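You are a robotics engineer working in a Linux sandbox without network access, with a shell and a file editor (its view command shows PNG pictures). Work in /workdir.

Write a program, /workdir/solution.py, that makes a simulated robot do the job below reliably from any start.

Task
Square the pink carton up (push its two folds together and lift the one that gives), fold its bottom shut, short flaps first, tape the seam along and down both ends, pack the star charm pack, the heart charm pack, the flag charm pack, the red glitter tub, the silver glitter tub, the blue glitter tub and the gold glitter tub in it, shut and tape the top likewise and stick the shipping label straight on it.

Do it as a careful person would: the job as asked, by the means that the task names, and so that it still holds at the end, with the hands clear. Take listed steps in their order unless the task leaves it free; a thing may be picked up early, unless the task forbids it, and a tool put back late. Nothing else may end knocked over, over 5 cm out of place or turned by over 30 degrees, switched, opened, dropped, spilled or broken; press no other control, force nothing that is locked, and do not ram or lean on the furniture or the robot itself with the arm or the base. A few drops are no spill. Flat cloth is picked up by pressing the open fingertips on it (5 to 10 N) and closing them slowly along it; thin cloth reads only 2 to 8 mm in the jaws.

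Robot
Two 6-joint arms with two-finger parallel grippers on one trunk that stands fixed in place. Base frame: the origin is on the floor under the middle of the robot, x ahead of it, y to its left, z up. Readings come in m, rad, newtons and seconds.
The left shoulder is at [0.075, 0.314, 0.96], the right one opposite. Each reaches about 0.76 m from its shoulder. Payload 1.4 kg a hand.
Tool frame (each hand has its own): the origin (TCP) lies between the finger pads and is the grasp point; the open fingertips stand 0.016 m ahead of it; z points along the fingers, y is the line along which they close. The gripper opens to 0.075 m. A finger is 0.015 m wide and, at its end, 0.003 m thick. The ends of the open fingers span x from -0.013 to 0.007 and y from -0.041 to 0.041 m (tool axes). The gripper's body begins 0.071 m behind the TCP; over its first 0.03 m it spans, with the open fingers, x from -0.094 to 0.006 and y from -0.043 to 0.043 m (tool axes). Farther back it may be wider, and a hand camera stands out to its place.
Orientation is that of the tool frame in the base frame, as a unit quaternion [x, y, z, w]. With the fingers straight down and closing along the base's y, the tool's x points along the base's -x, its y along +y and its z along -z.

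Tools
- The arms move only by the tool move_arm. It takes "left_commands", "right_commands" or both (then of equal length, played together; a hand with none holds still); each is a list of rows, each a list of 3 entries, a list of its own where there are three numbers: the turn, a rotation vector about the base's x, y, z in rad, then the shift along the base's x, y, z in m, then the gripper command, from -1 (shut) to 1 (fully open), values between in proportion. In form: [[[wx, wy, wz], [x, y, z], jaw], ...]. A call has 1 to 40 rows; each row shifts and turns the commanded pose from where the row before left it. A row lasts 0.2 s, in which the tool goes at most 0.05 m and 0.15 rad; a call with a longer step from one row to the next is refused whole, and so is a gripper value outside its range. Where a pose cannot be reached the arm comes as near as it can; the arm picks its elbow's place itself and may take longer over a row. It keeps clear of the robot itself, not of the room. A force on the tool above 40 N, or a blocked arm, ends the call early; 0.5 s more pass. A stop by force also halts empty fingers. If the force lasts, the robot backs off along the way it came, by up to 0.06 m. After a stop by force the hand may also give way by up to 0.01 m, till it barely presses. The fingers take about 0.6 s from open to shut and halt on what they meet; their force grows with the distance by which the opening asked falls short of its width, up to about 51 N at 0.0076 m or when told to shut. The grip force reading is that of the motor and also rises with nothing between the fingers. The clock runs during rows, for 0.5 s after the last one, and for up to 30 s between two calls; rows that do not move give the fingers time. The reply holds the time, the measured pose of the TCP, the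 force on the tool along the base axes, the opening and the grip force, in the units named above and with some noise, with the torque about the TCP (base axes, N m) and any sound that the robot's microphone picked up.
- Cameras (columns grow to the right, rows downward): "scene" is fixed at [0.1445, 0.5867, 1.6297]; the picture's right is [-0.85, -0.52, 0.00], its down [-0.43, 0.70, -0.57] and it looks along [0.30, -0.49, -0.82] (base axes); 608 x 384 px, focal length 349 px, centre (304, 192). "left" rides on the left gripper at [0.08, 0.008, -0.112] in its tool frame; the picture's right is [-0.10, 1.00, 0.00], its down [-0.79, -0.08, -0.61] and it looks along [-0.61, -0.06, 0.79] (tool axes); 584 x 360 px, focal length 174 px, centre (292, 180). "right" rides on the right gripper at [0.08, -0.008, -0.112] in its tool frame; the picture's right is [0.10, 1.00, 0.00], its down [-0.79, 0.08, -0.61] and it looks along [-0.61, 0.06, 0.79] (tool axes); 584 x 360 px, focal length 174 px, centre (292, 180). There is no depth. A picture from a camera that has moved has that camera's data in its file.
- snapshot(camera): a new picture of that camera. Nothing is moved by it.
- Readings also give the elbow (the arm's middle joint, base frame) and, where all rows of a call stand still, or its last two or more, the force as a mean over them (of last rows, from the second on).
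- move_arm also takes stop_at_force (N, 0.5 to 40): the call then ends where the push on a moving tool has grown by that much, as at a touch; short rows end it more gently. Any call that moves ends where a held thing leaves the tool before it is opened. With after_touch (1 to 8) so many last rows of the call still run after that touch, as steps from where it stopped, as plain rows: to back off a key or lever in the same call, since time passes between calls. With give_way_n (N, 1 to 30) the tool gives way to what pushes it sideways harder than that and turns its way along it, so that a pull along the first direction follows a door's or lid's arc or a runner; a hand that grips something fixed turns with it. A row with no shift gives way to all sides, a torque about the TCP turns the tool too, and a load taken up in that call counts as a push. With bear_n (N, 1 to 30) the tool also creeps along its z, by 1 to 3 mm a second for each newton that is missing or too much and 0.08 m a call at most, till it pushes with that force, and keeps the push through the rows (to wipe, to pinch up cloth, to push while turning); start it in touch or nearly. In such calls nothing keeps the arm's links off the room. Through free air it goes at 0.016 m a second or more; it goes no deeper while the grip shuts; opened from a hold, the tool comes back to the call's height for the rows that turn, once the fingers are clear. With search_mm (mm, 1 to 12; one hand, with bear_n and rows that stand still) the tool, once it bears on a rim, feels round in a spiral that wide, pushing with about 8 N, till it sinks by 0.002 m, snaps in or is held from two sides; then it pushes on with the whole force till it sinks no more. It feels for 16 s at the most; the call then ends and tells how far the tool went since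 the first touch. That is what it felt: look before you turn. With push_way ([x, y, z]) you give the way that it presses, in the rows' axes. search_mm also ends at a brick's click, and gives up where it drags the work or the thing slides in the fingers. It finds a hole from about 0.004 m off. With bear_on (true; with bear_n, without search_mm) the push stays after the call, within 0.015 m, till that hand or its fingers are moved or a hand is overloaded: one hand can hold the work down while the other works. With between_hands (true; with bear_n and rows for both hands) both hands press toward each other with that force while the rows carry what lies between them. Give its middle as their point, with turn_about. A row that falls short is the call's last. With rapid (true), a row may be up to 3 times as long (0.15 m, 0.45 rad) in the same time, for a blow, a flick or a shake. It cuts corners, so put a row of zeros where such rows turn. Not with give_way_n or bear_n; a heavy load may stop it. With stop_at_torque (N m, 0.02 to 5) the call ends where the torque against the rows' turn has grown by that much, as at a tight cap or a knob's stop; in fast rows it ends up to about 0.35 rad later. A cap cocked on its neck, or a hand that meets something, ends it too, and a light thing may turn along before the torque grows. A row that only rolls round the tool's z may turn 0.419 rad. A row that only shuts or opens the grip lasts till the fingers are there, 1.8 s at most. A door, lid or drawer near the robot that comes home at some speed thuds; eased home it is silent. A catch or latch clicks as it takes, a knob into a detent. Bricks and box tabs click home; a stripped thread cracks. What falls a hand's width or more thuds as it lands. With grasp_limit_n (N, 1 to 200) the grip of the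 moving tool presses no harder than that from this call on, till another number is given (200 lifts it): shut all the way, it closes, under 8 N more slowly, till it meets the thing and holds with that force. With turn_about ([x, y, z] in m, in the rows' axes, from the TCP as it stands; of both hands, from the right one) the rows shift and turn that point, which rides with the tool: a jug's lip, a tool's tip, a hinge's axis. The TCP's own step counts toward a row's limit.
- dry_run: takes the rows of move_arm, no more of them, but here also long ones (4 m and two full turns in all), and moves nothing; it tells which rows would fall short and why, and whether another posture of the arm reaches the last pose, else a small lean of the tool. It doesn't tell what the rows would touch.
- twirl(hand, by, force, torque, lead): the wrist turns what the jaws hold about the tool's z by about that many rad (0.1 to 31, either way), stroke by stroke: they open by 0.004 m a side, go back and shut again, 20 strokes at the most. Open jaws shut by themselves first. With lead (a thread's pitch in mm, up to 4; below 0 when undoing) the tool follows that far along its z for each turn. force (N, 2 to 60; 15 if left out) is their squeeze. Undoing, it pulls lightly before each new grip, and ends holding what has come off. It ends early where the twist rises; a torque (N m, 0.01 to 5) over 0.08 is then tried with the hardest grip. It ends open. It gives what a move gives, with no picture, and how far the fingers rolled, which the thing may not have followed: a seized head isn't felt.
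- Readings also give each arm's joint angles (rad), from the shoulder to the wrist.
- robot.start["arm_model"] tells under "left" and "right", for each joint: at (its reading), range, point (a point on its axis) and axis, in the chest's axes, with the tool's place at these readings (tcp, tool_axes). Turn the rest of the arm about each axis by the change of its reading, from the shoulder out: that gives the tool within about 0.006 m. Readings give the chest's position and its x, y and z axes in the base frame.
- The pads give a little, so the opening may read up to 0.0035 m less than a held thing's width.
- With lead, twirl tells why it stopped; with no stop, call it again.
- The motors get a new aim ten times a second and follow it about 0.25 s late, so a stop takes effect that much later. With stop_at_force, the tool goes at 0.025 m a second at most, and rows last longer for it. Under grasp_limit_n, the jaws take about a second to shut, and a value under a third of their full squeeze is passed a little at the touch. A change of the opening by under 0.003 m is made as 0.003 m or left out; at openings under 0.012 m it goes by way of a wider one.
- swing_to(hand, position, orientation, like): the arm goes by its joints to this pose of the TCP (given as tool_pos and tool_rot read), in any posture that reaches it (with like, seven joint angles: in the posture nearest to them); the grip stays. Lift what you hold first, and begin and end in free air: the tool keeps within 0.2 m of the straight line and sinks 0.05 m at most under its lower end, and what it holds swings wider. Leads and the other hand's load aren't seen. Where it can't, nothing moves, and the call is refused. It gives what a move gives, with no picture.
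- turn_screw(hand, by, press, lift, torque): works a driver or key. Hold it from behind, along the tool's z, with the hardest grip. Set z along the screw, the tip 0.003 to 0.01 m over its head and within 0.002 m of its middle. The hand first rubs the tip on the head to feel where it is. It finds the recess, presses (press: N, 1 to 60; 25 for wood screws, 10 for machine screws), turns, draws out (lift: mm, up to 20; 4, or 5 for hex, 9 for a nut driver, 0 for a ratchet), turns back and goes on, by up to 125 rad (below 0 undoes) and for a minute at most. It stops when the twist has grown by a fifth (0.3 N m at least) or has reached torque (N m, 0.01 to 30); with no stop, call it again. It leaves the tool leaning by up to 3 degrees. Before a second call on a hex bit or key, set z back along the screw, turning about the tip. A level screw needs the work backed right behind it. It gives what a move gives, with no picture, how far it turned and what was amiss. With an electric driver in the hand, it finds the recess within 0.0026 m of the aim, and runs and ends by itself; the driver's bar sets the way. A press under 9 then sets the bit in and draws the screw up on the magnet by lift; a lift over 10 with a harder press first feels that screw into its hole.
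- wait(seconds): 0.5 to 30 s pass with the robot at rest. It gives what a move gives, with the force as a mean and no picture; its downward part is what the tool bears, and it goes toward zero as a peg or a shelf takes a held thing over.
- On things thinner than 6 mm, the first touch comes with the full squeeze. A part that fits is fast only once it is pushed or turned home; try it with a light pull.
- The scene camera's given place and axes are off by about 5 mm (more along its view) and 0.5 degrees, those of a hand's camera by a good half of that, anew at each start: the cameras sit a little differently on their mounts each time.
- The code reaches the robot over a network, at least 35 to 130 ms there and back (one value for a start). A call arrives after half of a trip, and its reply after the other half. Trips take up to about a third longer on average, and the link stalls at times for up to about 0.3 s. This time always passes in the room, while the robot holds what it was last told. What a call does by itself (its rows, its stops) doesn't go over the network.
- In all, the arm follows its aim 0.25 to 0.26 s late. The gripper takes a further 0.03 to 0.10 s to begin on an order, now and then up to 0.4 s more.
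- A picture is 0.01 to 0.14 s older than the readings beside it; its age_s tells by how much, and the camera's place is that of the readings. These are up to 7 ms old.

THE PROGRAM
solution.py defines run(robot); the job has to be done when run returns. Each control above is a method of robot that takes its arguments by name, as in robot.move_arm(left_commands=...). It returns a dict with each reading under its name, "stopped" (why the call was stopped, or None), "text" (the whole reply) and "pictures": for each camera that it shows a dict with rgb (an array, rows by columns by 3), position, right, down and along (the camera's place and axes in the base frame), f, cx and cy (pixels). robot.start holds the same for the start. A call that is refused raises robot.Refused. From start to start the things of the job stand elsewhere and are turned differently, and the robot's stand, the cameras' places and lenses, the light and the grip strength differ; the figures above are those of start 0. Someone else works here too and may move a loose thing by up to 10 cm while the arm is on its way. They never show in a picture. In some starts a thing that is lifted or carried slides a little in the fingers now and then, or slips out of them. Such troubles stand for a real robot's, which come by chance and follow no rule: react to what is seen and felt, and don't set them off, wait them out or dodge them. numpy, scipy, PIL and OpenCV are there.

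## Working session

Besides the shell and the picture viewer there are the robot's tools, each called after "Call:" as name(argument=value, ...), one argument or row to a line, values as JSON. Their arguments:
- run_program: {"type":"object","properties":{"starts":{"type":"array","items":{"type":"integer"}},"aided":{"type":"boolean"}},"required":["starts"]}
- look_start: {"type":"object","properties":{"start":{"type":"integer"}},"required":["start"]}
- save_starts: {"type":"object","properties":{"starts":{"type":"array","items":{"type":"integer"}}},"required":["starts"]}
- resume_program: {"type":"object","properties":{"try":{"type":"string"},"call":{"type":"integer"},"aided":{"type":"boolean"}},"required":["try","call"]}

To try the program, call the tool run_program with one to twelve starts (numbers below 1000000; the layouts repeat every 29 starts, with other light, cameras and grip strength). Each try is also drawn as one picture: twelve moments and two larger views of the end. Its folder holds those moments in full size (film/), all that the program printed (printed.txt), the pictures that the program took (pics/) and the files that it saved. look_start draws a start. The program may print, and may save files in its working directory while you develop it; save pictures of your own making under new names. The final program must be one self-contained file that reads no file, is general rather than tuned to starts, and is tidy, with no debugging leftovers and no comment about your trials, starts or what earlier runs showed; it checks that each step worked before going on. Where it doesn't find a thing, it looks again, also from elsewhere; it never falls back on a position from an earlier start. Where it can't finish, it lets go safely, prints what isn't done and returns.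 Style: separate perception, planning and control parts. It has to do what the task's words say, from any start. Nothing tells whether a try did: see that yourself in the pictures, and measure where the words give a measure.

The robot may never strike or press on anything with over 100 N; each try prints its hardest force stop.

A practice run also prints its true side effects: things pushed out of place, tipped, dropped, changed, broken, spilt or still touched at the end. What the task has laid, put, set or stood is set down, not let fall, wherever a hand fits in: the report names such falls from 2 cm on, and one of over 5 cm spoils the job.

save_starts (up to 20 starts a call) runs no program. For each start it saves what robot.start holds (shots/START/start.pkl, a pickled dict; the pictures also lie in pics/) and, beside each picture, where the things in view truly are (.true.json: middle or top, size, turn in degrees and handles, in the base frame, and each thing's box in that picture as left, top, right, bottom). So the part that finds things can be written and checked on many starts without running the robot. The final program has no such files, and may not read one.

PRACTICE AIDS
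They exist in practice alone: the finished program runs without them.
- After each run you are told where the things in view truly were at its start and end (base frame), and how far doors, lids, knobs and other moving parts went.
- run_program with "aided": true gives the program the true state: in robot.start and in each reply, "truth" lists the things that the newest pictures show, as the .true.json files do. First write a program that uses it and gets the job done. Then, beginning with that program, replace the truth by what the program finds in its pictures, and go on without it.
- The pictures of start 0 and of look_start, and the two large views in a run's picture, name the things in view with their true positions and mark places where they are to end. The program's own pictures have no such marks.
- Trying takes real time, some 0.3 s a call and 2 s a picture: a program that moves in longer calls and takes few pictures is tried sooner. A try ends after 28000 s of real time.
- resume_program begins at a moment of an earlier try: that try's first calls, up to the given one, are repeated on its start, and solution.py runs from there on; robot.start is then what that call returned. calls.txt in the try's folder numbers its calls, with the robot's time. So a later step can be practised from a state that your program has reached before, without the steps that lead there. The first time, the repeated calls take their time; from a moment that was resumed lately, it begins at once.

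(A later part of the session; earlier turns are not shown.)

```bash
cd /workdir; cat prog/d_finders.py
```

```text
from c_sight import *
from scipy.linalg import block_diag
from scipy.ndimage import maximum_filter1d

# ---------------------------------------------------------------------------------------------------------------------
# Perception: calibrating the arms on the flat carton, and finding the things of the job
# ---------------------------------------------------------------------------------------------------------------------


def spread(*deviations):
    return np.diag(np.hstack(deviations) ** 2)


class Optics:
    """Knows where the cameras truly are, and turns pictures into views."""

    # The readings are close to the truth in the middle of the work space; most of their error is in the wrist.
    MIDDLE = vec(0.05, 0.62, 1.52, 0.98, 1.53, 0.2)
    OFFSETS, OFFSET_SPREAD = vec(0, 0.009, 0.006, 0, 0, 0), vec(0.01, 0.007, 0.009, 0.045, 0.03, 0.045)

    def __init__(self, pictures, tools):
        self.given = {hand: inv(tools[hand]) @ camera_pose(pictures[hand]) for hand in HANDS}
        self.biases = {hand: self.bias(hand, np.r_[self.OFFSETS, np.zeros(9)]) for hand in HANDS}
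        self.scene = np.eye(4)

    def bias(self, hand, values):
        arm = Arm(hand)
        error = arm.pose(self.MIDDLE + values[:6] + arm.sag(self.MIDDLE))[:3, 3] - arm.pose(self.MIDDLE)[:3, 3]
        return Bias(arm, self.given[hand] @ twist(values[9:]), values[:6], values[6:9] - error)

    def view(self, camera, picture, opening, arms):
        """`arms` are spheres round those parts of the robot that may be in the way."""
        view = View(camera, picture)
        self.place(view)
        view.hide_balls(arms)
        if camera in HANDS:
            view.hide(hand_parts(opening), view.pose @ inv(self.biases[camera].mount))
        return view

    def place(self, view):
        if view.camera in HANDS:
            bias = self.biases[view.camera]
            view.pose = bias.true(view.given @ inv(self.given[view.camera])) @ bias.mount
        else:
            view.pose = view.given @ self.scene

    def fit_mount(self, hand, views):
        """The camera's place on the tool, from the outline of the open fingers."""
        bare = [view.above_row(205) for view in views if view.camera == hand]
        fingers = {"black": finger_parts(0.075)}
        return fit_outline(lambda x: (fingers, [self.given[hand] @ twist(x)] * len(bare)), np.zeros(6),
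                           spread([0.003] * 3, [0.004] * 3), bare, (14, 7, 3, 2), (1e-5, 1e-5))

    def calibrate(self, views, carton):
        """Fits the errors of both arms and all cameras to many views of the flat carton."""
        start = [*carton.place, np.radians(carton.yaw), *np.zeros(6)]
        priors = [spread(0.02, 0.02, 0.05, 0.005, 0.005, 0.008, [0.009] * 3)]
        for hand in HANDS:
            mount = self.fit_mount(hand, views)
            start += [*self.OFFSETS, 0, 0, 0, *mount.values]
            priors += [spread(self.OFFSET_SPREAD, [0.0025] * 3), mount.covariance + spread([0.001] * 3, [0.005] * 3)]
        joints = {}
        for view in views:
            if view.camera in HANDS:
                arm = self.biases[view.camera].arm
                q = arm.solve(view.given @ inv(self.given[view.camera]))[0]
                joints[view] = q + arm.sag(q)

        def model(x):
            self.biases = {hand: self.bias(hand, values) for hand, values in zip(HANDS, x[9:].reshape(2, 15))}
            self.scene, poses = twist(x[3:9]), []
            for view in views:
                bias = self.biases.get(view.camera)
                poses.append(shifted(bias.arm.pose(joints[view] + bias.offsets), bias.shift) @ bias.mount if bias
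                             else view.given @ self.scene)
            return {"lit pink": replace(carton, place=x[:2], yaw=np.degrees(x[2])).upper_face()}, poses

        fit = fit_outline(model, np.array(start), block_diag(*priors), views, (30, 30, 20, 12, 7, 4, 3, 3))
        for view, pose in zip(views, model(fit.values)[1]):
            view.pose = pose
        return replace(carton, place=fit.values[:2], yaw=np.degrees(fit.values[2])), fit.agreement


def find_thing(views, kind, low, high, taken=(), base=TABLE):
    """The best match for a kind of thing within an area, and its score."""
    def yaws(first, last, step):
        return np.arange(first, last, step) if kind.symmetry else [0.0]

    height, margin = base + kind.height, kind.half + 0.015
    plan = Plan(views, np.subtract(low, margin), np.add(high, margin), height, 0.002)
    place, yaw, _ = plan.match(kind.zones, kind.shape, yaws(-kind.symmetry / 2, kind.symmetry / 2, 9), taken)
    plan = Plan(views, place - margin - 0.025, place + margin + 0.025, height, 0.001)
    place, yaw, score = plan.match(kind.zones, kind.shape, yaws(yaw - 9, yaw + 10, 1.5), taken)
    return Thing(kind, place, yaw), score


def find_goods(views, kinds, low, high, taken):
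    """Those of the goods that are found in an area; the silver tub comes last, as the other tubs' rims resemble it."""
    found = {}
    for kind in sorted(kinds, key=lambda kind: "silver" in kind.name):
        thing, score = find_thing(views, kind, low, high, taken + [other.place for other in found.values()])
        if score > 0.62:
            found[kind] = thing
    return found


def find_lumps(views, low, high, solids):
    """The places and yaws at which something of the goods' size is seen in an area besides the solids, the sharpest first."""
    plan = Plan([view.without([solid.corners() for solid in solids]) for view in views], low, high, TABLE + 0.022, 0.002)
    odd = cv2.morphologyEx(np.uint8(plan.layer("odd").T > 0.5), cv2.MORPH_CLOSE, np.ones((4, 4)))
    odd = cv2.morphologyEx(odd, cv2.MORPH_OPEN, cv2.getStructuringElement(cv2.MORPH_ELLIPSE, (11, 11)))
    edges, lumps = cv2.dilate(plan.layer("edge").T, np.ones((3, 3))), []
    for rim in cv2.findContours(odd, cv2.RETR_EXTERNAL, cv2.CHAIN_APPROX_NONE)[0]:
        middle, size, yaw = cv2.minAreaRect(rim)
        sharpness = sample(edges, rim).mean()
        if plan.step * min(size) < 0.07 and plan.step * max(size) < 0.11 and sharpness > 0.6:
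            lumps.append((sharpness, low + plan.step * vec(*middle), yaw))
    return [lump[1:] for lump in sorted(lumps, key=lambda lump: -lump[0])]


def search_carton(views, guess, span, turn):
    """The place and yaw, roughly, at which the carton's shape covers the most pink and the least else."""
    masks = []
    for view in views:
        pink = view.layer("pink")[0] * view.clear
        masks.append(cv2.resize(2 * pink - view.clear, None, fx=0.25, fy=0.25, interpolation=cv2.INTER_AREA) / (pink.sum() + 500))
    best = -np.inf, guess
    for yaw in guess.yaw + np.arange(-turn, turn + 1, 7.5):
        corners = np.vstack(replace(guess, yaw=yaw).parts())
        for shift in grid((-span, -span), (span + 0.001, span + 0.001), 0.0, 0.02).reshape(-1, 3):
            score = 0
            for view, mask in zip(views, masks):
                hull = cv2.convexHull((view.project(corners + shift).clip(-2e4, 2e4) * 4).astype(np.int32))
                score += mask[cv2.fillConvexPoly(np.zeros(mask.shape, np.uint8), hull, 1, shift=4) > 0].sum()
            if score > best[0]:
                best = score, replace(guess, place=guess.place + shift[:2], yaw=yaw)
    return best[1]


def fit_carton(views, guess, lean=6.0, flaps=15.0):
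    """The carton that fits the pink outline best; lean and flaps tell how far those may be from the guess."""
    def carton(x):
        return replace(guess, place=x[:2], yaw=np.degrees(x[2]), lean=np.degrees(x[3]), flaps=tuple(np.degrees(x[4:])))

    start = np.r_[guess.place, np.radians([guess.yaw, guess.lean, *guess.flaps])]
    prior = spread(0.02, 0.02, np.radians([8, lean, *np.broadcast_to(flaps, 4)]) + 1e-4)
    poses = [view.pose for view in views]
    fit = fit_outline(lambda x: ({"pink": carton(x).parts()}, poses), start, prior, views, (20, 14, 9, 6, 4, 3), (0.0015, 0.004))
    return carton(fit.values), fit


def flap_angle(views, carton, side, expected):
    """The angle at which the edges of a flap, whose cut faces stand out pale, lie best on edges in the pictures.

    The views may differ by a few degrees; of two angles that fit about as well, the one nearer the expected is taken.
    """
    half, angles = (LONG if side in HANDS else SHORT) / 2 - SLOT, np.arange(-45, 96, 1.5)
    edges = [(x, 0, FLAP) for x in np.linspace(0.004 - half, half - 0.004, 30)]
    edges += [(x, BOARD / 2, z) for x in (-half, half) for z in np.linspace(0.025, FLAP - 0.004, 8)]
    points, score = np.array([apply(carton.flap(side, angle), edges) for angle in angles]), -8 * ramp(abs(angles - 2 - expected), 0, 25)
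    for view in views:
        pixels = view.project(points)
        match = ((sample(view.edges(), pixels) - 0.4) * (sample(view.clear, pixels) > 0.99)).sum(1)
        score = score + maximum_filter1d(match, 5) + 0.3 * match
    return angles[score.argmax()] - 2


def tape_cover(views, carton):
    """The shares of the seam and of the upper parts of the near and the far wall that are seen to be under tape."""
    seam = [(x, y, BOARD / 2) for x in np.linspace(-0.1, 0.1, 21) for y in (-0.004, 0.004)]
    near, far = ([(end * (LONG / 2 + BOARD), 0, -z) for z in np.linspace(0.008, 0.032, 7)] for end in (-1, 1))
    shares = []
    for points, normal in ((seam, Z), (near, -X), (far, X)):
        facing = [view for view in views if (apply(inv(carton.frame()), view.pose[:3, 3]) - points[0]) @ normal > 0.05]
        taped = [sample(view.layer("orange")[0], view.project(apply(carton.frame(), points))) > 0.5 for view in facing]
        shares.append(np.any(taped, 0).mean() if facing else 1.0)
    return shares


def fit_gun(views, guess):
    """The pose of the gun on the table, from the outlines of its roll and handle."""
    prior, poses = spread(0.012, 0.012, 1e-4, 1e-4, 1e-4, 0.12), [view.pose for view in views]
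    return guess @ twist(fit_outline(lambda x: (Gun.parts(guess @ twist(x)), poses), np.zeros(6), prior, views, (14, 9, 6, 4, 3)).values)


def gun_near(view, guess):
    """The pose of the gun if a view shows it about where it is thought to lie, else None."""
    G = fit_gun([view], fit_gun([view], guess))
    coloured = np.maximum(view.layer("orange")[0], view.layer("blue")[0])
    masks = [view.silhouette([apply(inv(view.pose) @ G, part)]) * view.clear for part in (Gun.ROLL, Gun.HANDLE)]
    return G if all((mask * coloured).sum() > share * mask.sum() > 50 for mask, share in zip(masks, (0.4, 0.78))) else None


def gun_in_hand(view, guess):
    """The pose of the gun in the fingers, between which it may have slid and turned, from its roll's core; or None."""
    def pose(x):
        return guess @ frame(Gun.GRIP) @ twist(x) @ frame(-Gun.GRIP)

    fit = fit_outline(lambda x: ({"deep blue": [apply(pose(x), Gun.CORE)]}, [view.pose]), np.zeros(6),
                      spread(0.008, 0.002, 0.003, 1e-3, 0.04, 1e-3), [view], (40, 30, 20, 14, 9, 6, 4, 3))
    return pose(fit.values) if fit.agreement > 0.5 else None


def find_gun(views, low, high):
    """The pose of the gun lying anywhere in an area, and the score of the match."""
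    roll, score = find_thing(views, ROLL, low, high)
    plan = Plan(views, roll.place - 0.22, roll.place + 0.22, Gun.HEIGHT + 0.01, 0.003)
    handle = np.array([(x, Gun.GRIP[1], 0) for x in np.linspace(-0.14, -0.04, 12)])
    poses = [upright(roll.place, yaw, Gun.HEIGHT) @ frame(-Gun.HUB) for yaw in range(-180, 180, 2)]
    pixels = (np.array([apply(G, handle)[:, :2] for G in poses]) - plan.points[0, 0, :2]) / plan.step
    blue = sample(cv2.GaussianBlur(plan.layer("blue"), (0, 0), 2), pixels[..., ::-1]).mean(1)
    return fit_gun(views, poses[blue.argmax()]), min(score, 2 * blue.max())


TABLE_AREA = (0.17, -0.95), (0.9, 0.6)


def survey_table(views, known):
    """The x of the table's front edge, the y of its left one, and boxes round what stands on it besides the known solids."""
    plan = Plan(views, *TABLE_AREA, TABLE, 0.004)
    wood = plan.layer("wood")[:, 70:-70].mean(1)
    front = plan.points[np.flatnonzero(wood[:80] > 0.5 * wood.max()).max(), 0, 0] + plan.step
    strip = np.log(plan.rgb[abs(plan.points[:, 0, 0] - front - 0.18) < 0.15] + 0.03)
    step = np.linalg.norm(np.median(strip[:, 2:] - strip[:, :-2], 0), axis=1)
    side = plan.points[0, 1 + (step * (plan.points[0, 1:-1, 1] > 0.25)).argmax(), 1]
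    cover = np.minimum(plan.layer("not table"), Plan(views, *TABLE_AREA, TABLE + 0.05, plan.step).layer("not table"))
    taken = (cv2.blur(cover, (3, 3)) > 0.4) & (abs(plan.points[..., 0] - front - 0.225) < 0.205) & (plan.points[..., 1] < side)
    for solid in known:
        taken &= solid.distance(plan.points) > 0.012 + min(0.06, 1.1 * (solid.corners()[:, 2].max() - TABLE))
    taken = cv2.morphologyEx(np.uint8(taken), cv2.MORPH_CLOSE, np.ones((3, 3)))
    count, labels = cv2.connectedComponents(cv2.morphologyEx(taken, cv2.MORPH_OPEN, np.ones((5, 5))))
    solids = []
    for blob in (plan.points[labels == label] for label in range(1, count)):
        low, size = blob.min(0), np.ptp(blob, axis=0)
        if size[1] > 0.3 and low[0] > front + 0.3:
            solids.append(Solid(frame(low, rot(Y, 18)), (0, 0, 0), (0.1, size[1], 0.31)))
        elif len(blob) > 80:
            solids.append(Solid(frame(low), (0, 0, 0), size + (0.075 if low[1] > 0 else 0.1) * Z))
    return front, side, solids
```

```bash
cd /workdir; cat prog/e_routes.py; sed -n 1,330p prog/f_poses.py
```

```text
from d_finders import *

# ---------------------------------------------------------------------------------------------------------------------
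# Planning: ways through free air
# ---------------------------------------------------------------------------------------------------------------------

TABLE_TOP = Solid(frame(), (0.1, -1.5, 0.0), (1.5, 1.5, TABLE))
STAND = [Solid(frame(), (-0.5, -0.5, 0.0), (0.165, 0.5, 0.89)), Solid(frame(), (-0.3, -0.37, 0.0), (0.04, 0.37, 1.04))]
FURNITURE = [TABLE_TOP, *STAND]
ROW_SHIFT, ROW_TURN = 0.041, 0.123


def clearance(own, solids, other=None):
    """The least room between spheres and the solids or another set of spheres."""
    least = min((solid.distance(own[:, :3]) - own[:, 3]).min() for solid in solids)
    if other is not None:
        apart = np.linalg.norm(own[:, None, :3] - other[:, :3], axis=2) - own[:, 3:] - other[:, 3]
        least = min(least, apart.min())
    return least


def route(hand, start, goal, solids, opening, load=(), other=None, margin=0.03):
    """Poses that lead from start to goal by the joints, with the arm raised as much as the obstacles ask for,
    and how much of the wanted room is missing on the way."""
    arm = ARMS[hand]
    a, b = arm.solve(start)[0], arm.solve(goal)[0]

    def free(q):
        return min(clearance(balls(hand, q, opening, load), solids, other), arm.outreach(q) - 0.02)

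    s = np.linspace(0, 1, 33)
    first, last = min(margin, free(a) - 0.002), min(margin, free(b) - 0.002)
    wanted = np.minimum(np.interp(s, [0.05, 0.2], [first, margin]), np.interp(s, [0.8, 0.95], [margin, last]))
    missing, way = np.inf, None
    for rise, delay in [(0, 0)] + list(itertools.product((0.07, 0.14, 0.22, 0.32, 0.45, 0.6), (0, 0.2))):
        along = np.clip((s - delay) / (1 - 2 * delay), 0, 1)
        path = a + np.outer(along * along * (3 - 2 * along) if delay else along, b - a)
        path[:, 1] -= rise * np.sin(np.pi * s).clip(0) ** 0.7
        short = max(room - free(q) for room, q in zip(wanted, path))
        if short < missing - 0.002:
            missing, way = short, path
        if missing <= 0:
            break
    poses = [arm.pose(q) for q in way]
    length = np.cumsum([0] + [max(shift / ROW_SHIFT, turn / ROW_TURN) for shift, turn in map(gap, poses, poses[1:])])
    marks = np.linspace(0, length[-1], int(np.ceil(length[-1])) + 1)[1:-1]
    return [arm.pose(vec(*(np.interp(mark, length, joint) for joint in way.T))) for mark in marks] + [goal], missing
from e_routes import *

# ---------------------------------------------------------------------------------------------------------------------
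# Planning: where the hands look from, and where things are put
# ---------------------------------------------------------------------------------------------------------------------

REST = {hand: frame((0.3, 0.42 * SIDE[hand], 0.98), pointing(0, 20)) for hand in HANDS}
# Joint values that show the flat carton under widely different turns of each wrist joint.
CALIBRATION = {"left": [(0.72, -0.03, 2.58, -0.67, 1.26, -1.58), (0.38, -0.25, 2.28, 0.17, 0.86, -0.66),
                        (0.14, 0.72, 1.28, 1.02, 0.6, 0.34), (1.02, 0.94, 1.03, 0.26, 1.57, 1.59),
                        (0.5, 0.13, 2.58, -0.6, 1.26, 1.69), (1.03, 0.69, 0.9, 1.17, 2.18, 0.06),
                        (1.14, 1.27, 0.67, 0.06, 2.15, -0.92)],
               "right": [(-0.32, 0.02, 2.58, -0.75, 1.69, -1.56), (-0.66, 0.07, 2.07, 0.48, 1.0, -0.82),
                         (-0.91, 0.63, 1.66, 0.93, 0.44, -0.46), (-0.12, 0.66, 1.41, 1.22, 1.03, 0.39),
                         (1.06, 0.61, 1.61, 0.93, 2.56, -0.74), (0.86, 0.36, 1.88, 0.77, 2.56, 1.1),
                         (0.6, 0.0, 2.57, -0.64, 1.84, 1.56)]}
OVER_GOODS = [frame((x, 0.12, z), pointing(0, pitch)) for x, z, pitch in ((0.32, 0.92, 0), (0.46, 0.92, 12), (0.56, 0.93, 26))]
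OVER_GUN = [frame((x, -0.56, 0.95), pointing(-20, pitch)) for x, pitch in ((0.36, 8), (0.5, 24))]
UNSURVEYED = FURNITURE + [Solid(frame(), (0.2, -1, 0), (1, 1, 0.83)), Solid(frame(), (0.6, -0.6, 0), (1, 0.1, 1.05))]
HOVER = 0.07 * Z
BRUSHING = -0.6
ACROSS, PACKING, SLANT = -85.0, -78.0, -40.0


@dataclass
class Scene:
    """What is known of the table. `goods` holds what stands on it; `gun` is None while it is in the hand.

    `becoming` holds the other shapes that the carton may have while it is being worked on.
    """

    carton: Carton
    goods: dict
    gun: np.ndarray
    label: Thing
    front: float
    clutter: list
    side: float = 0.28
    packed: tuple = ()
    becoming: tuple = ()

    def solids(self, *without):
        """All obstacles but the named ones."""
        named = {"table": [TABLE_TOP], "carton": [self.carton.solid()], "gun": [] if self.gun is None else Gun.solids(self.gun)}
        named.update((kind, [thing.solid()]) for kind, thing in self.goods.items())
        return STAND + self.clutter + [solid for name in named if name not in without for solid in named[name]]

    def bench(self):
        """The place, within reach of both hands, at which the carton is worked on."""
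        return vec(np.clip(self.front + 0.17, 0.445, 0.5), -0.165)

    def stood(self, carton):
        """The carton as it is to be stood. Without a floor it creeps away and turns a little while its flaps are folded."""
        place, yaw = (self.bench(), PACKING) if carton.floored else (np.minimum(self.bench(), 0.485), ACROSS + 4.5)
        return Carton(place, yaw, carton.lean, floored=carton.floored).folded(right=-20)

    def handover(self):
        """The place beside the carton at which the left hand sets goods down for the right one."""
        return vec(max(0.38, self.front + 0.06), 0.085)

    def working_room(self):
        """What the carton sweeps as it is turned round and over."""
        return [Solid(upright(self.bench(), 0), (-x, -y, 0), (x, y, 0.2)) for x, y in ((0.15, 0.13), (0.09, 0.165))]

    def missing(self):
        return [kind for kind in GOODS if kind not in self.goods and kind not in self.packed]


def room(hand, *poses):
    return min(ARMS[hand].solve(T)[1] for T in poses)


def spheres_at(hand, T, opening, load=()):
    return balls(hand, ARMS[hand].solve(T)[0], opening, load)


def swept(hand, poses, opening):
    """Boxes round those parts of a hand that come down among the things on the table."""
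    low = [ball for T in poses for ball in spheres_at(hand, T, opening) if ball[2] - ball[3] < TABLE + 0.075]
    return [Solid(frame(ball[:3]), -ball[3] - vec(0, 0, 0.012), (ball[3], ball[3], 0.1)) for ball in low]


def fingertips(T, opening):
    """Small obstacles that keep the fingertips from where they are in a pose."""
    return [Solid(T @ frame(TIP + side * opening / 2 * Y), [-0.002] * 3, [0.002] * 3) for side in (1, -1)]


def merit(hand, poses, solids, opening, enough=0.012):
    """How comfortable poses are: 1 when they are well within reach and clear of the solids, under 0 when they are not.

    Down to BRUSHING, only the generous wrapping of the hand is in the way, not the hand itself.
    """
    reach = room(hand, *poses) / 0.25 - 0.2
    if reach < 0:
        return reach - 10
    free = min(clearance(spheres_at(hand, T, opening), solids) for T in poses) / enough + 0.4
    return min(reach, 1) * np.interp(free, [0, 1, 2.5], [0, 0.93, 1]) if free > 0 else free


def eye(target, distance, R):
    """The pose in which a hand's camera sees a point from a distance, clear of its own fingers."""
    return frame(np.asarray(target) - R @ (vec(0.08, 0, -0.112) + distance * vec(-sin(12), 0, cos(12))), R)


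def vantage(hand, carton, solids):
    """A pose from which a hand sees the whole carton from its own side."""
    target = np.vstack(carton.parts()).mean(0)
    options = [eye(target, distance, pointing(-SIDE[hand] * yaw, pitch))
               for distance in (0.38, 0.42, 0.34) for pitch in (35, 45, 25) for yaw in (60, 50, 70, 40)]
    return max(options, key=lambda T: merit(hand, [T], solids, 0.075, 0.02))


def past_far_end(carton, solids):
    """A pose from which the right hand sees the far wall of the shut carton."""
    target = apply(carton.frame(), (LONG / 2 + 0.08, 0, -0.03))
    options = [eye(target, distance, pointing(yaw, pitch, -20)) for yaw in (90, 80, 70) for distance in (0.21, 0.25) for pitch in (35, 45, 25)]
    return max(options, key=lambda T: min(merit("right", [T], solids, 0.075, 0.02), 0.8))


def overhead(place, solids):
    """The hand, and its pose, that sees a place on the table best from nearly straight above."""
    options = [(hand, eye(vec(*place, TABLE), 0.25, pointing(-SIDE[hand] * yaw, pitch)))
               for pitch in (12, 22, 32, 42) for hand in HANDS for yaw in (15, 45)]
    return max(options, key=lambda option: min(merit(option[0], option[1:], solids, 0.075), 0.6))


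def over_carton(hand, carton, solids):
    """A pose from which a hand sees the floor of the open carton."""
    options = [eye(vec(*carton.place, TABLE), distance, pointing(-SIDE[hand] * yaw, pitch))
               for distance in (0.38, 0.35) for pitch in (5, 12, 20) for yaw in (12, 40, 70)]
    return max(options, key=lambda T: merit(hand, [T], solids, 0.075))


def first_in_reach(hand, *poses):
    """The first of the poses that a hand reaches with some room, else the one that it comes nearest to."""
    return max(poses, key=lambda T: min(room(hand, T), 0.08))


def drawn_in(hand, T):
    """A pose in free air, brought a little nearer to the shoulder if it is at the very end of the arm's reach."""
    inward = unit(ARMS[hand].base - backed(T, 0.2)[:3, 3])
    return next((pose for pose in (shifted(T, way * inward) for way in (0, 0.006, 0.012, 0.018)) if room(hand, pose) > 0.1), T)


def retreat(hand, T, top):
    """Poses that take a hand back from where it works, and up to a height if it reaches that."""
    back = first_in_reach(hand, *(shifted(backed(T, 0.025), vec(-nearer, 0, 0.015)) for nearer in (0, 0.015, 0.03)))
    rise = np.clip(top - back[2, 3], 0.03, 0.2)
    options = [shifted(backed(back, farther), share * rise * Z) for share in (1, 0.6, 0.3) for farther in (0, 0.04)]
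    return [pose for pose in (back, next((pose for pose in options if room(hand, pose) > 0.05), back)) if room(hand, pose) > 0] or [T]


def opening_for(thing):
    return min(max(thing.widths()) + 0.024, 0.075)


def hover(T):
    """Above a grasp, and for a slanting one somewhat nearer."""
    return shifted(T, HOVER - 0.02 * T[:3, 2] * [1, 1, 0])


def comfort(hand, thing, T, solids):
    return merit(hand, [T, hover(T)], solids, opening_for(thing))


def best_grasp(hand, thing, solids):
    """The most comfortable way to take a thing from above by two opposite sides, and its merit.

    Far things are taken with the hand slanting, nearer than by their middle, and if need be a little askew.
    """
    yaws = sorted(thing.yaws(), key=lambda yaw: abs(yaw + 25 * SIDE[hand]))
    best = -np.inf, None
    for pitch, askew, worth in ((12, 0, 1), (0, 0, 1), (24, 0, 1), (-15, 0, 1), (36, 0, 0.95), (44, 0, 0.9), (50, 0, 0.8),
                                (50, 12, 0.5), (50, -12, 0.5), (52, 0, 0.25), (52, 12, 0.2), (52, -12, 0.2)):
        short = (thing.kind.half - 0.016) * np.interp(pitch, [44, 50, 52], [0, 1, 2.2])
        height = np.interp(pitch, [50, 52], [0.0225, 0.025])
        for yaw in yaws:
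            if best[0] < worth:
                T = upright(thing.place, yaw + askew) @ frame((-short, 0, height), pointing(0, pitch))
                value = comfort(hand, thing, T, solids)
                best = max(best, (min(value, value * worth), T), key=lambda option: option[0])
    return best[::-1]


def best_release(hand, thing, grasp, places, solids, fits):
    """Where among the places a thing held in a grasp is best set down: the thing as it then stands, and the pose."""
    held, best = inv(upright(thing.place, thing.yaw)) @ grasp, (0.0, None, None)
    for rank, place in enumerate(places):
        worth = 1 - 0.5 * rank / len(places)
        for turn in (0, 15, -15, 30, -30, 45, -45, 60, -60):
            there, T = replace(thing, place=place, yaw=thing.yaw + turn), upright(place, thing.yaw + turn) @ held
            if best[0] < worth and (value := worth * comfort(hand, there, T, solids)) > best[0]:
                best = max(best, (value * fits(there), there, T), key=lambda option: option[0])
    return best[1:]


def stowing_grasp(thing, solids):
    """The best grasp in which the right hand leans over a thing nearly as it has to inside the carton, and its merit."""
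    best = -np.inf, None
    for slack, worth in ((0, 1), (6, 0.8), (-6, 0.8), (11, 0.5), (-11, 0.5)):
        for yaw in thing.yaws():
            if best[0] < worth:
                T = upright(thing.place, yaw) @ frame(Stowage.grip(thing.kind) * Z, pointing(0, slack - Stowage.SLOTS[thing.kind][3]))
                value = comfort("right", thing, T, solids)
                best = max(best, (min(value, value * worth), T), key=lambda option: option[0])
    return best[::-1]


def access(thing, scene):
    """The merit with which a thing can be taken once the carton stands open for packing."""
    solids = STAND + scene.clutter + [Carton(scene.bench(), PACKING, floored=True).folded(near=-27, far=-27).solid()]
    value = best_grasp("left", thing, solids)[1]
    return value if value > 0.3 else max(value, stowing_grasp(thing, solids)[1])


def footprint(thing):
    return np.array([[*thing.place, TABLE + 0.02, thing.kind.half * (1.3 if thing.kind.symmetry else 1)]])


def free_places(thing, scene, wanted, keep_out):
    """Places on the table with room round them, from the nearest to the one wanted on."""
    places = grid((scene.front + 0.06, -0.1), (scene.front + 0.37, scene.side - 0.045), TABLE + 0.02, 0.015).reshape(-1, 3)
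    size = footprint(thing)[0, 3]
    free = np.min([solid.distance(places) for solid in scene.solids("table", thing.kind)], 0) - size
    allowed = np.min([solid.distance(places) for solid in keep_out], 0) > size + 0.008
    cost = np.linalg.norm(places[:, :2] - wanted, axis=1) + 10 * (0.03 - free).clip(0)
    return [places[k, :2] for k in np.argsort(cost) if allowed[k] and free[k] > 0.01][:80]


def gun_grip(way):
    """The tool in the gun's frame: for carrying with a given pitch, or for taping with the camera over the roll."""
    return frame(Gun.GRIP, pointing(180, -28) if way == "taping" else pointing(0, way))


def gun_merit(G, way, scene):
    T = G @ gun_grip(way)
    return merit("right", [T, hover(T)], scene.solids("table", "gun"), 0.06)


def gun_berth(scene, way, taping, keep_out):
    """A place to which the gun can be carried in a grip, out of the way, and if asked for, be taken up for taping."""
    solids, best = scene.solids("table", "gun") + keep_out, (0.1, None)
    dispenser = Solid(upright((scene.front + 0.27, scene.gun[1, 3] - 0.15), 0), (0, -1, 0), (1, 0, 0.1))
    for x, y, yaw in itertools.product(np.arange(0.03, 0.2, 0.02), np.arange(-0.8, -0.42, 0.02), range(-10, 60, 5)):
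        G = upright((scene.front + x, y), yaw, Gun.HEIGHT) @ frame(-Gun.GRIP * [1, 1, 0])
        if room("right", G @ gun_grip("taping" if taping else way)) > 0.2:
            value = min(clearance(Gun.spheres(G), solids + [dispenser]) / 0.03, 1 - 0.3 * gap(G, scene.gun)[0])
            if value > best[0]:
                value *= min(gun_merit(G, grip, scene) for grip in (way, "taping")[:1 + taping])
                best = (value, G) if value > best[0] else best
    return best[1]


# ---------------------------------------------------------------------------------------------------------------------
# Planning: the hands on the carton
# ---------------------------------------------------------------------------------------------------------------------


def fingertip(p, R, at=(0.0, 0.0)):
    """The pose that brings a point of the fingertips' end to p."""
    return frame(p, R) @ frame(-TIP - vec(*at, 0))


def touching(p, normal, R):
    """The pose in which the shut fingertips touch a surface at p."""
    return fingertip(p - min((TIP_CORNERS - TIP) @ R.T @ normal) * normal, R)


class Folds:
    """Poses at the two folds of the lying carton, by y and z across it; the right fingers cradle theirs as it rises."""

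    LEFT, RIGHT, CRADLE, ARM = LONG / 2 + 0.002, -LONG / 2 - SHORT - 0.002, 0.05, SHORT + 0.002

    def __init__(self, carton):
        self.frame = upright(carton.place, carton.yaw + 90)
        self.across, self.hinge = self.frame[:3, 1], vec(-LONG / 2, 0.003)
        self.x, self.pitch, self.ease = np.interp(carton.place[0], [0.35, 0.5], [0.03, -0.02]), 20.0, 0.0
        while self.pitch < 40 and room("left", shifted(self.left(), HOVER)) < 0.25:
            self.pitch += 2
        while self.ease < 1.2 and room("right", shifted(self.right(), HOVER), self.lifting(60)[0]) < 0.12:
            self.ease += 0.1

    def left(self):
        """The left fingertip on the table beside its fold."""
        return self.frame @ fingertip((self.x, self.LEFT + 0.01, 0), pointing(15, self.pitch, -38), (0.007, -0.003))

    def right(self, y=RIGHT - 0.012, z=0.005, angle=0.0):
        """The corner of the right hand's lower finger at a point: to begin with, as high as the notch in the fold."""
        risen = ramp(angle, 25, 75)
        R = pointing((12 - 8 * self.ease) * (1 - risen), 25 + 2 * self.ease - 10 * risen * (1 - self.ease), self.roll(angle))
        return self.frame @ fingertip((self.x, y, z), R, (-0.008, -self.CRADLE / 2))

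    def roll(self, angle):
        return np.interp(angle, [20, 60, 90, 145], vec(35, 45, 45, 20) - self.ease * vec(9, 7, 0, 0))

    def room(self):
        """What the two hands take up beside the folds."""
        return swept("left", [self.left(), shifted(self.left(), 0.02 * self.across)], 0) + \
            swept("right", [self.right(), shifted(self.right(), -0.02 * self.across)], self.CRADLE)

    def feel(self, T):
        """Takes the place of the hinge from the pose in which the right finger touches its fold."""
        fold = apply(inv(self.frame) @ T, TIP + [-0.008, -self.CRADLE / 2, 0])[1:]
        self.hinge = fold + self.ARM * vec(cos(2), -sin(2))

    def lifting(self, angle, out=0.0):
        """The right hand's pose and push when its wall stands at an angle to the table."""
        fold = self.hinge + self.ARM * vec(-cos(angle), sin(angle))
        risen, roll = ramp(angle, 25, 75), self.roll(angle)
        depth = risen * self.CRADLE / 2 / np.tan(np.radians(max(angle, 90) / 2)) - out
        p = fold + depth * vec(sin(roll), -cos(roll)) - ramp(angle, 60, 90) * self.CRADLE / 2 * vec(cos(roll), sin(roll))
        way = unit(vec(0, *(self.hinge + [LONG, 0] - fold)) if angle <= 100 else vec(0, 0.3, -1))
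        return self.right(*p, angle), self.frame[:3, :3] @ way * np.interp(angle, [12, 30, 60, 100, 110], [20, 10, 4, 4, 6])


FLAP_GRIP = frame((-0.055, 0, 0), axes(X, y=-Z))


def upper_flap_grip(carton):
    """Poses in which the right hand takes the near flap of the lying carton's upper wall and bends it up."""
    edge = apply(carton.flap("left"), (0, 0, FLAP))
    R = rot(Z, carton.yaw + 90) @ rot(Y, 50) @ FLAP_GRIP[:3, :3]
    around = frame(edge + 0.018 * R[:, 2] - 0.02 * R[:, 1], R)
    return backed(around, 0.06), around, frame(edge + 0.02 * R[:, 2] + rot(Z, carton.yaw + 90) @ vec(0.012, 0, 0.05), R)


def standing_grip(carton, flare, inward, rise):
    """The hand on that same flap, now the standing carton's right one."""
    hinge = carton.frame() @ frame((0, inward - SHORT / 2 - BOARD / 2, 0.003 + rise))
    return hinge @ frame(R=rot(Z, -90) @ rot(Y, 90 + flare)) @ FLAP_GRIP
```

```bash
cd /workdir; sed -n 331,620p prog/f_poses.py
```

```text
def partway(carton, goal, s):
    return replace(carton, place=carton.place + s * (goal.place - carton.place), yaw=carton.yaw + s * (goal.yaw - carton.yaw))


def apart(carton, other):
    return np.linalg.norm(carton.place - other.place) > 0.01 or abs(carton.yaw - other.yaw) > 3


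def squaring_place(scene):
    """The flat carton, slid as little as gives the hands room at its folds and at its near flap."""
    usual = replace(scene.carton, place=vec(max(0.43, scene.front + 0.15), -0.2), yaw=-90.0)
    for share, margin in ((0, 0.0), (0.5, 0.015), (0.75, 0.015)):
        carton = partway(scene.carton, usual, share)
        left = spheres_at("left", Folds(carton).left(), 0)
        right = np.vstack([spheres_at("right", T, 0.075) for T in upper_flap_grip(replace(carton, lean=6.0))])
        if min(clearance(left, STAND + scene.clutter), clearance(right, STAND) - 0.02) > margin:
            return carton
    return usual


def sliding(carton, hand, height=0.0):
    """A hand's shut fingertips on the flat carton, toward its own side."""
    def pose(pitch, height):
        point = apply(upright(carton.place, carton.yaw + 90), (-0.015, 0.145 * SIDE[hand] - SHORT / 2, 2 * BOARD + height))
        return touching(point, Z, pointing(-40 * SIDE[hand], pitch))

    return pose(least_pitch(hand, lambda pitch: pose(pitch, 0.06), 20 if hand == "left" else 5), height)


def hinge_axes(carton, side):
    """A wall's outward normal, and the direction along it that leads away from the robot."""
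    F = carton.flap(side, 0)
    return F[:3, 1], F[:3, 0] * np.sign(F[0, 0])


def on_flap(carton, side, angle, R, reach, along, out=0.0):
    """The shut fingertips on a flap's outer face, so far from its hinge and so far along it."""
    F = carton.flap(side, angle)
    return touching(apply(F, (0, BOARD / 2 + out, reach)) + along * hinge_axes(carton, side)[1], F[:3, 1], R)


def ramping(carton, side, angle, out=0.0):
    """The sloping flank of the right hand's shut fingers on the edge of a short flap: it bears down on it steeply."""
    normal, along = hinge_axes(carton, side)
    R = axes(-Z + 0.36 * (along + normal), x=normal - 0.25 * along * (side == "near"))
    F, flank = carton.flap(side, angle), R @ vec(-sin(43), 0, -cos(43))
    up = flank / np.linalg.norm(flank - (flank @ along) * along) if flank @ F[:3, 1] < 0 else F[:3, 2]
    lift = BOARD / 2 + out + max(0, -0.015 * R[:, 0] @ F[:3, 1])
    return fingertip(apply(F, (0, lift, FLAP - 0.001)) - 0.011 * up, R, (-0.008, 0))


def overbending(carton, hand, angle, out=0.0):
    """A hand's shut fingertips on the short flap at its own side; the hand leans further where it has far to reach."""
    side, lean, forward, offset = ("near", 0.65, 0.53, 0.025) if hand == "left" else ("far", 0.47, 0.32, 0.01)
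    normal, along = hinge_axes(carton, side)
    skew = 0.3 if hand == "left" else 0.55 * ramp(angle, 85, 10) * max(carton.floored, ramp(carton.yaw, -88, -80))
    for ease in np.arange(0, 0.5, 0.02):
        R = axes(-Z - (lean + ease * ramp(angle, 130, 70)) * normal + (forward + ease) * along, x=normal - skew * along)
        T = on_flap(carton, side, angle, R, 0.065, offset, out)
        if room(hand, T) > 0.25:
            break
    return T


def between_flaps(carton, angle, height=0.0):
    """The open right hand, leaning so that one fingertip lies on the near short flap, the other's flank on the far one's edge."""
    F = carton.frame()
    point = apply(carton.flap("near", angle), (0, BOARD / 2, 0.055)) - 0.032 * F[:3, 1] + height * Z
    return fingertip(point, F[:3, :3] @ rot(Y, 27) @ axes(vec(0, sin(22), -cos(22)), x=-Y), (0.007, 0.0375))


class FlapGrip:
    """The left hand gripping the long flap at its side by the near end; the hand lies flatter where it has far to reach."""

    def __init__(self, carton):
        self.lean = least_pitch("left", lambda lean: self.pose(carton, carton.angle("left"), 0.06, lean), 66, 0.28)
        self.within_reach = room("left", self.pose(carton, carton.angle("left"), 0.06)) > 0.2

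    def pose(self, carton, angle, off=0.0, lean=None):
        F, along, lean = carton.flap("left", angle), carton.frame()[:3, 0], lean or self.lean
        return frame(apply(F, (0.05 + off) * Z) - (0.088 + 0.3 * off) * along, axes(sin(lean) * along - cos(lean) * F[:3, 2], x=-along))


def flap_push(carton, side, angle, rest):
    """The force that holds a long flap at an angle against the spring of its crease."""
    return -carton.flap(side, angle)[:3, 1] * np.clip(0.17 * (angle - rest), 0, 0.06 * max(angle, 0) + 1.2)


def least_pitch(hand, pose, lowest, enough=0.22):
    """The least pitch, from the lowest on, at which a hand has room in pose(pitch)."""
    return next((pitch for pitch in np.arange(lowest, lowest + 24, 1.5) if room(hand, pose(pitch)) > enough), lowest + 24)


def pressing(carton, side, angle, out=0.0, rise=0.0):
    """A hand's shut fingertips on the long flap at its own side."""
    def pose(pitch):
        R = pointing(carton.yaw - 25, pitch) if side == "left" else pointing(carton.yaw + 15, pitch, np.interp(angle, [0, 90], [42, 35]))
        return shifted(on_flap(carton, side, angle, R, np.interp(angle, [40, 90], [0.063, 0.055]), -0.02, out), rise * Z)

    return pose(least_pitch(side, pose, np.interp(angle, [35, 90], [52, 40]) if side == "left" else 20))


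def astride(carton, angle, height=0.0):
    """The left hand's pose and opening when its fingertips bear on both long flaps near their near ends."""
    span = SHORT + BOARD * (1 + cos(angle))
    opening = min(0.075, span - 2 * 0.057 * sin(angle))
    reach = min(FLAP, (span - opening) / 2 / sin(angle))

    def pose(pitch):
        return carton.frame() @ fingertip((-0.075, 0, reach * cos(angle) + BOARD / 2 + height), pointing(-8, pitch), (0.007, 0))

    return pose(least_pitch("left", pose, 37)), opening


def crossing(carton):
    """The left hand's way from the flaps' near ends to beside the seam, round the hand that holds the gun."""
    start, end, R = astride(carton, 90)[0], steadying(carton, 0.025), carton.frame()[:3, :3]
    return [shifted(start, R @ vec(-0.01, 0.005, 0.012)), shifted(blend(start, end, 0.5), R @ vec(-0.015, 0.02, 0.007)), end]


def steadying(carton, height=0.0):
    """The left hand's shut fingertips on the shut end, beside the tape's way."""
    def pose(pitch):
        return carton.frame() @ touching(vec(-0.025, 0.055, BOARD / 2 + height), Z, pointing(-43, pitch, 0, -47))

    return pose(least_pitch("left", pose, 47))


class Seam:
    """The roller's way up the far wall, along the seam and down the near wall.

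    A station is (along, height, the gun's tilt, the slope of the surface), in the carton's frame. `felt` tells for
    each of the three faces how much farther out than it was seen the roller has met it.
    """

    END, TOP, TAIL = LONG / 2 + BOARD + 0.01, BOARD / 2 + 0.01, -0.056
    READY, START = (END + 0.045, 0.0, 74, 90), (END, TAIL, 76, 90)
    RISE = [(END, -0.042, 75, 90), (END, -0.025, 74, 90), (END, -0.006, 72, 90)]
    CREST, ONSET = [(END - 0.003, TOP - 0.005, 71, 45), (END - 0.02, TOP, 70, 0)], [(0.07, TOP, 70, 0), (0.043, TOP, 68, 0)]
    RUN = [(0.0, TOP, 58, 0), (-0.04, TOP, 47, 0), (-0.075, TOP, 39, 0), (-0.106, TOP, 36, 0)]
    BRINK, BEYOND, UNDER = (0.004 - END, TOP, 36, 0), (-END, TOP - 0.003, 36, -90), (-END, -0.009, 36, -90)
    FALL = [(-END, -0.03, 38, -90), (-END, TAIL, 40, -90)]
    CUT = [(-END, TAIL, 50, -90), (-END, TAIL, 58, -90), (-END, TAIL, 65, -90), (-END, TAIL, 72, -90)]

    def __init__(self, carton):
        self.frame, self.felt = carton.frame(), {90: 0.0, 0: 0.0, -90: 0.0}

    def normal(self, station):
        return self.frame[:3, :3] @ vec(sin(station[3]), 0, cos(station[3]))

    def gun(self, station, out=0.0):
        along, height, tilt, _ = station
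        roller = along + self.felt[90] * (along > 0.08) - self.felt[-90] * (along < 0), 0, height + self.felt[0]
        return shifted(self.frame @ frame(roller, rot(Y, tilt) @ rot(X, 90)) @ frame(-Gun.ROLLER), out * self.normal(station))

    def within_reach(self):
        return room("right", *(self.gun(station) @ gun_grip("taping") for station in (self.READY, self.START, *self.CREST))) > 0.12

    def miss(self, station, G):
        """How far the roller of a gun is from a station."""
        return apply(G, Gun.ROLLER) - apply(self.gun(station), Gun.ROLLER)

    def feel(self, station, G):
        """Shifts the way to where the roller has met a face, unless that is too far off to be the carton."""
        miss = self.miss(station, G) @ self.normal(station)
        if station[3] in self.felt and abs(self.felt[station[3]] + miss) < 0.025:
            self.felt[station[3]] += miss


class Pinch:
    """Both hands' shut fingertips on opposite walls of the carton that stands bottom up: on its sides or on its ends.

    On the ends the tips lie on with their whole edge, whose friction is enough to tilt the lifted carton.
    """

    CARRIED = 46.0

    def __init__(self, ends):
        self.ends = ends
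        self.normals = {hand: SIDE[hand] * (-X if ends else Y) for hand in HANDS}
        middle, half = (vec(0, -0.004, -0.038), LONG / 2) if ends else (vec(-0.055, 0, -0.02), SHORT / 2)
        self.middle, self.half = middle, half + BOARD

    def facing(self, hand, yaw, tilt):
        if self.ends:
            lean = 42 if hand == "left" else np.interp(yaw, [-85, -55], [38, 27])
            return pointing(yaw + 90, np.interp(tilt, [0, self.CARRIED, 90], [58, 58 - self.CARRIED, 28]), -SIDE[hand] * lean)
        if hand == "left":
            return pointing(yaw, 55, np.interp(yaw, [-58, -20], [-17, -38]), -45)
        return pointing(yaw, np.interp(yaw, [-58, -20], [-10, 25]), 32, 20)

    def poses(self, carton, out=0.0, tilt=0.0, lift=0.0):
        """The hands' poses and outward normals, with the carton tilted away from the robot on its farther lower edge."""
        edge = frame((0, SHORT / 2 + BOARD, -carton.depth()))
        F = shifted(carton.frame() @ edge @ frame(R=rot(X, -tilt)) @ inv(edge), lift * Z)
        return {hand: (touching(apply(F, self.middle + (self.half + out) * normal), F[:3, :3] @ normal,
                                self.facing(hand, carton.yaw, tilt)), F[:3, :3] @ normal) for hand, normal in self.normals.items()}


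def flaring(carton, hand, angle, off=0.0):
    """A hand's shut fingertips on the inner face of the short flap at its own side, and the push that bends it out."""
    side = "near" if hand == "left" else "far"

    def pose(pitch, F):
        point = apply(F, (0, -BOARD / 2 - off, 0.06)) - 0.01 * hinge_axes(carton, side)[1]
        return touching(point, -F[:3, 1], pointing(carton.yaw + 90 - 25 * (hand == "left"), pitch))

    pitch = least_pitch(hand, lambda pitch: shifted(pose(pitch, carton.flap(side, 15)), 0.045 * Z), 27 if hand == "left" else 15)
    F = carton.flap(side, angle)
    return pose(pitch, F), F[:3, 1] * (0 if off else 1 - 0.06 * angle)


class Stowage:
    """How the goods lie in the carton, in one layer, and how the right hand gets them there between the walls.

    A slot is (x, y, yaw, the hand's lean along the carton, its lean across it), in the carton's frame.
    """

    SLOTS = dict(zip(GOODS, [(-0.067, 0.034, -10, 22, 14), (0.068, 0.031, 12, 18, 14), (0.001, 0.033, 12, 5, 14),
                             (-0.083, -0.023, 0, 22, 0), (0.083, -0.023, 0, 22, 0), (-0.034, -0.022, 0, 15, 0),
                             (0.034, -0.021, 0, 8, 2)]))
    FLOOR = 2 * BOARD

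    @staticmethod
    def grip(kind):
        return 0.025 if kind.symmetry else 0.029

    @classmethod
    def way(cls, carton, kind):
        """Poses from above the flaps down to where the thing is let go."""
        x, y, yaw, lean, roll = cls.SLOTS[kind]
        stations = ((0.8 * x, 0, 0.19), 14), ((0.85 * x, 0.3 * y, 0.09), max(roll, 5)), ((x, 0.9 * y, 0.045), roll), ((x, y, 0.006), roll)
        floor = upright(carton.place, carton.yaw, TABLE + cls.FLOOR + cls.grip(kind))
        return [floor @ frame(p, rot(Z, yaw) @ rot(X, across) @ pointing(180 * (x > 0), -lean)) for p, across in stations]


class Sticker:
    """The label in the left fingers, which pinch its free end, askew if the carton or the reach asks for that.

    Poses are given in the frame of the label as it lies on the feeder, or as it is to lie beside the carton's seam.
    """

    def __init__(self, scene):
        self.feeder = upright(scene.label.place, wrap(scene.label.yaw, 180), TABLE + LABEL.height)
        solids = [solid for solid in scene.solids() if solid.distance(self.feeder[:3, 3]) > 0.01]
        self.merit = -np.inf
        for askew, dip in itertools.product((-15, -30, -45, -60), (16, 22, 28)):
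            T = self.feeder @ self.pinch(dip, askew=askew)
            value = merit("left", [T, backed(T, 0.04)], solids, 0.03)
            if value > self.merit + 0.05:
                self.merit, self.askew, self.dip = value, askew, dip

    @staticmethod
    def place(carton):
        return carton.frame() @ frame((-0.005, 0.037, BOARD / 2))

    def pinch(self, dip, forward=0.0, up=0.0, askew=None):
        R = rot(Y, dip) @ pointing(self.askew if askew is None else askew, 90, 0, 90)
        return fingertip((forward - 0.034, 0, up), R)

    def peeling(self):
        return [self.feeder @ self.pinch(*at) for at in ((self.dip + 6, 0.001, 0.018), (32, 0.006, 0.045), (32, 0.006, 0.085))]

    def laying(self, carton):
        """From above the carton down to where the far part of the label lies on it."""
        return [self.place(carton) @ self.pinch(*at) for at in ((28, 0.009, 0.085), (28, 0.009, 0.045), (24, 0.004, 0.022), (22, 0.001, 0.009))]

    @classmethod
    def pinning(cls, carton, height=0.0):
        """The right hand's shut fingertips on the label's far half."""
        def pose(pitch, height):
            return cls.place(carton) @ touching(vec(0.018, 0, height), Z, pointing(70, pitch))

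        return pose(least_pitch("right", lambda pitch: pose(pitch, 0.09), 22), height)

    @classmethod
    def stroking(cls, carton, along, height=0.0):
        """The left hand's fingertips side by side on the label."""
        def pose(pitch, along, height):
            return cls.place(carton) @ fingertip((along, 0, height), pointing(0, pitch), (0.007, 0))

        return pose(least_pitch("left", lambda pitch: pose(pitch, 0.04, 0.03), 37), along, height)

    @staticmethod
    def anchoring(carton, height=0.0):
        """The right hand's shut fingertips on the other flap, where they keep the carton from being dragged along."""
        return carton.frame() @ touching(vec(0.0, -0.045, BOARD / 2 + height), Z, pointing(15, 15, 32))
```

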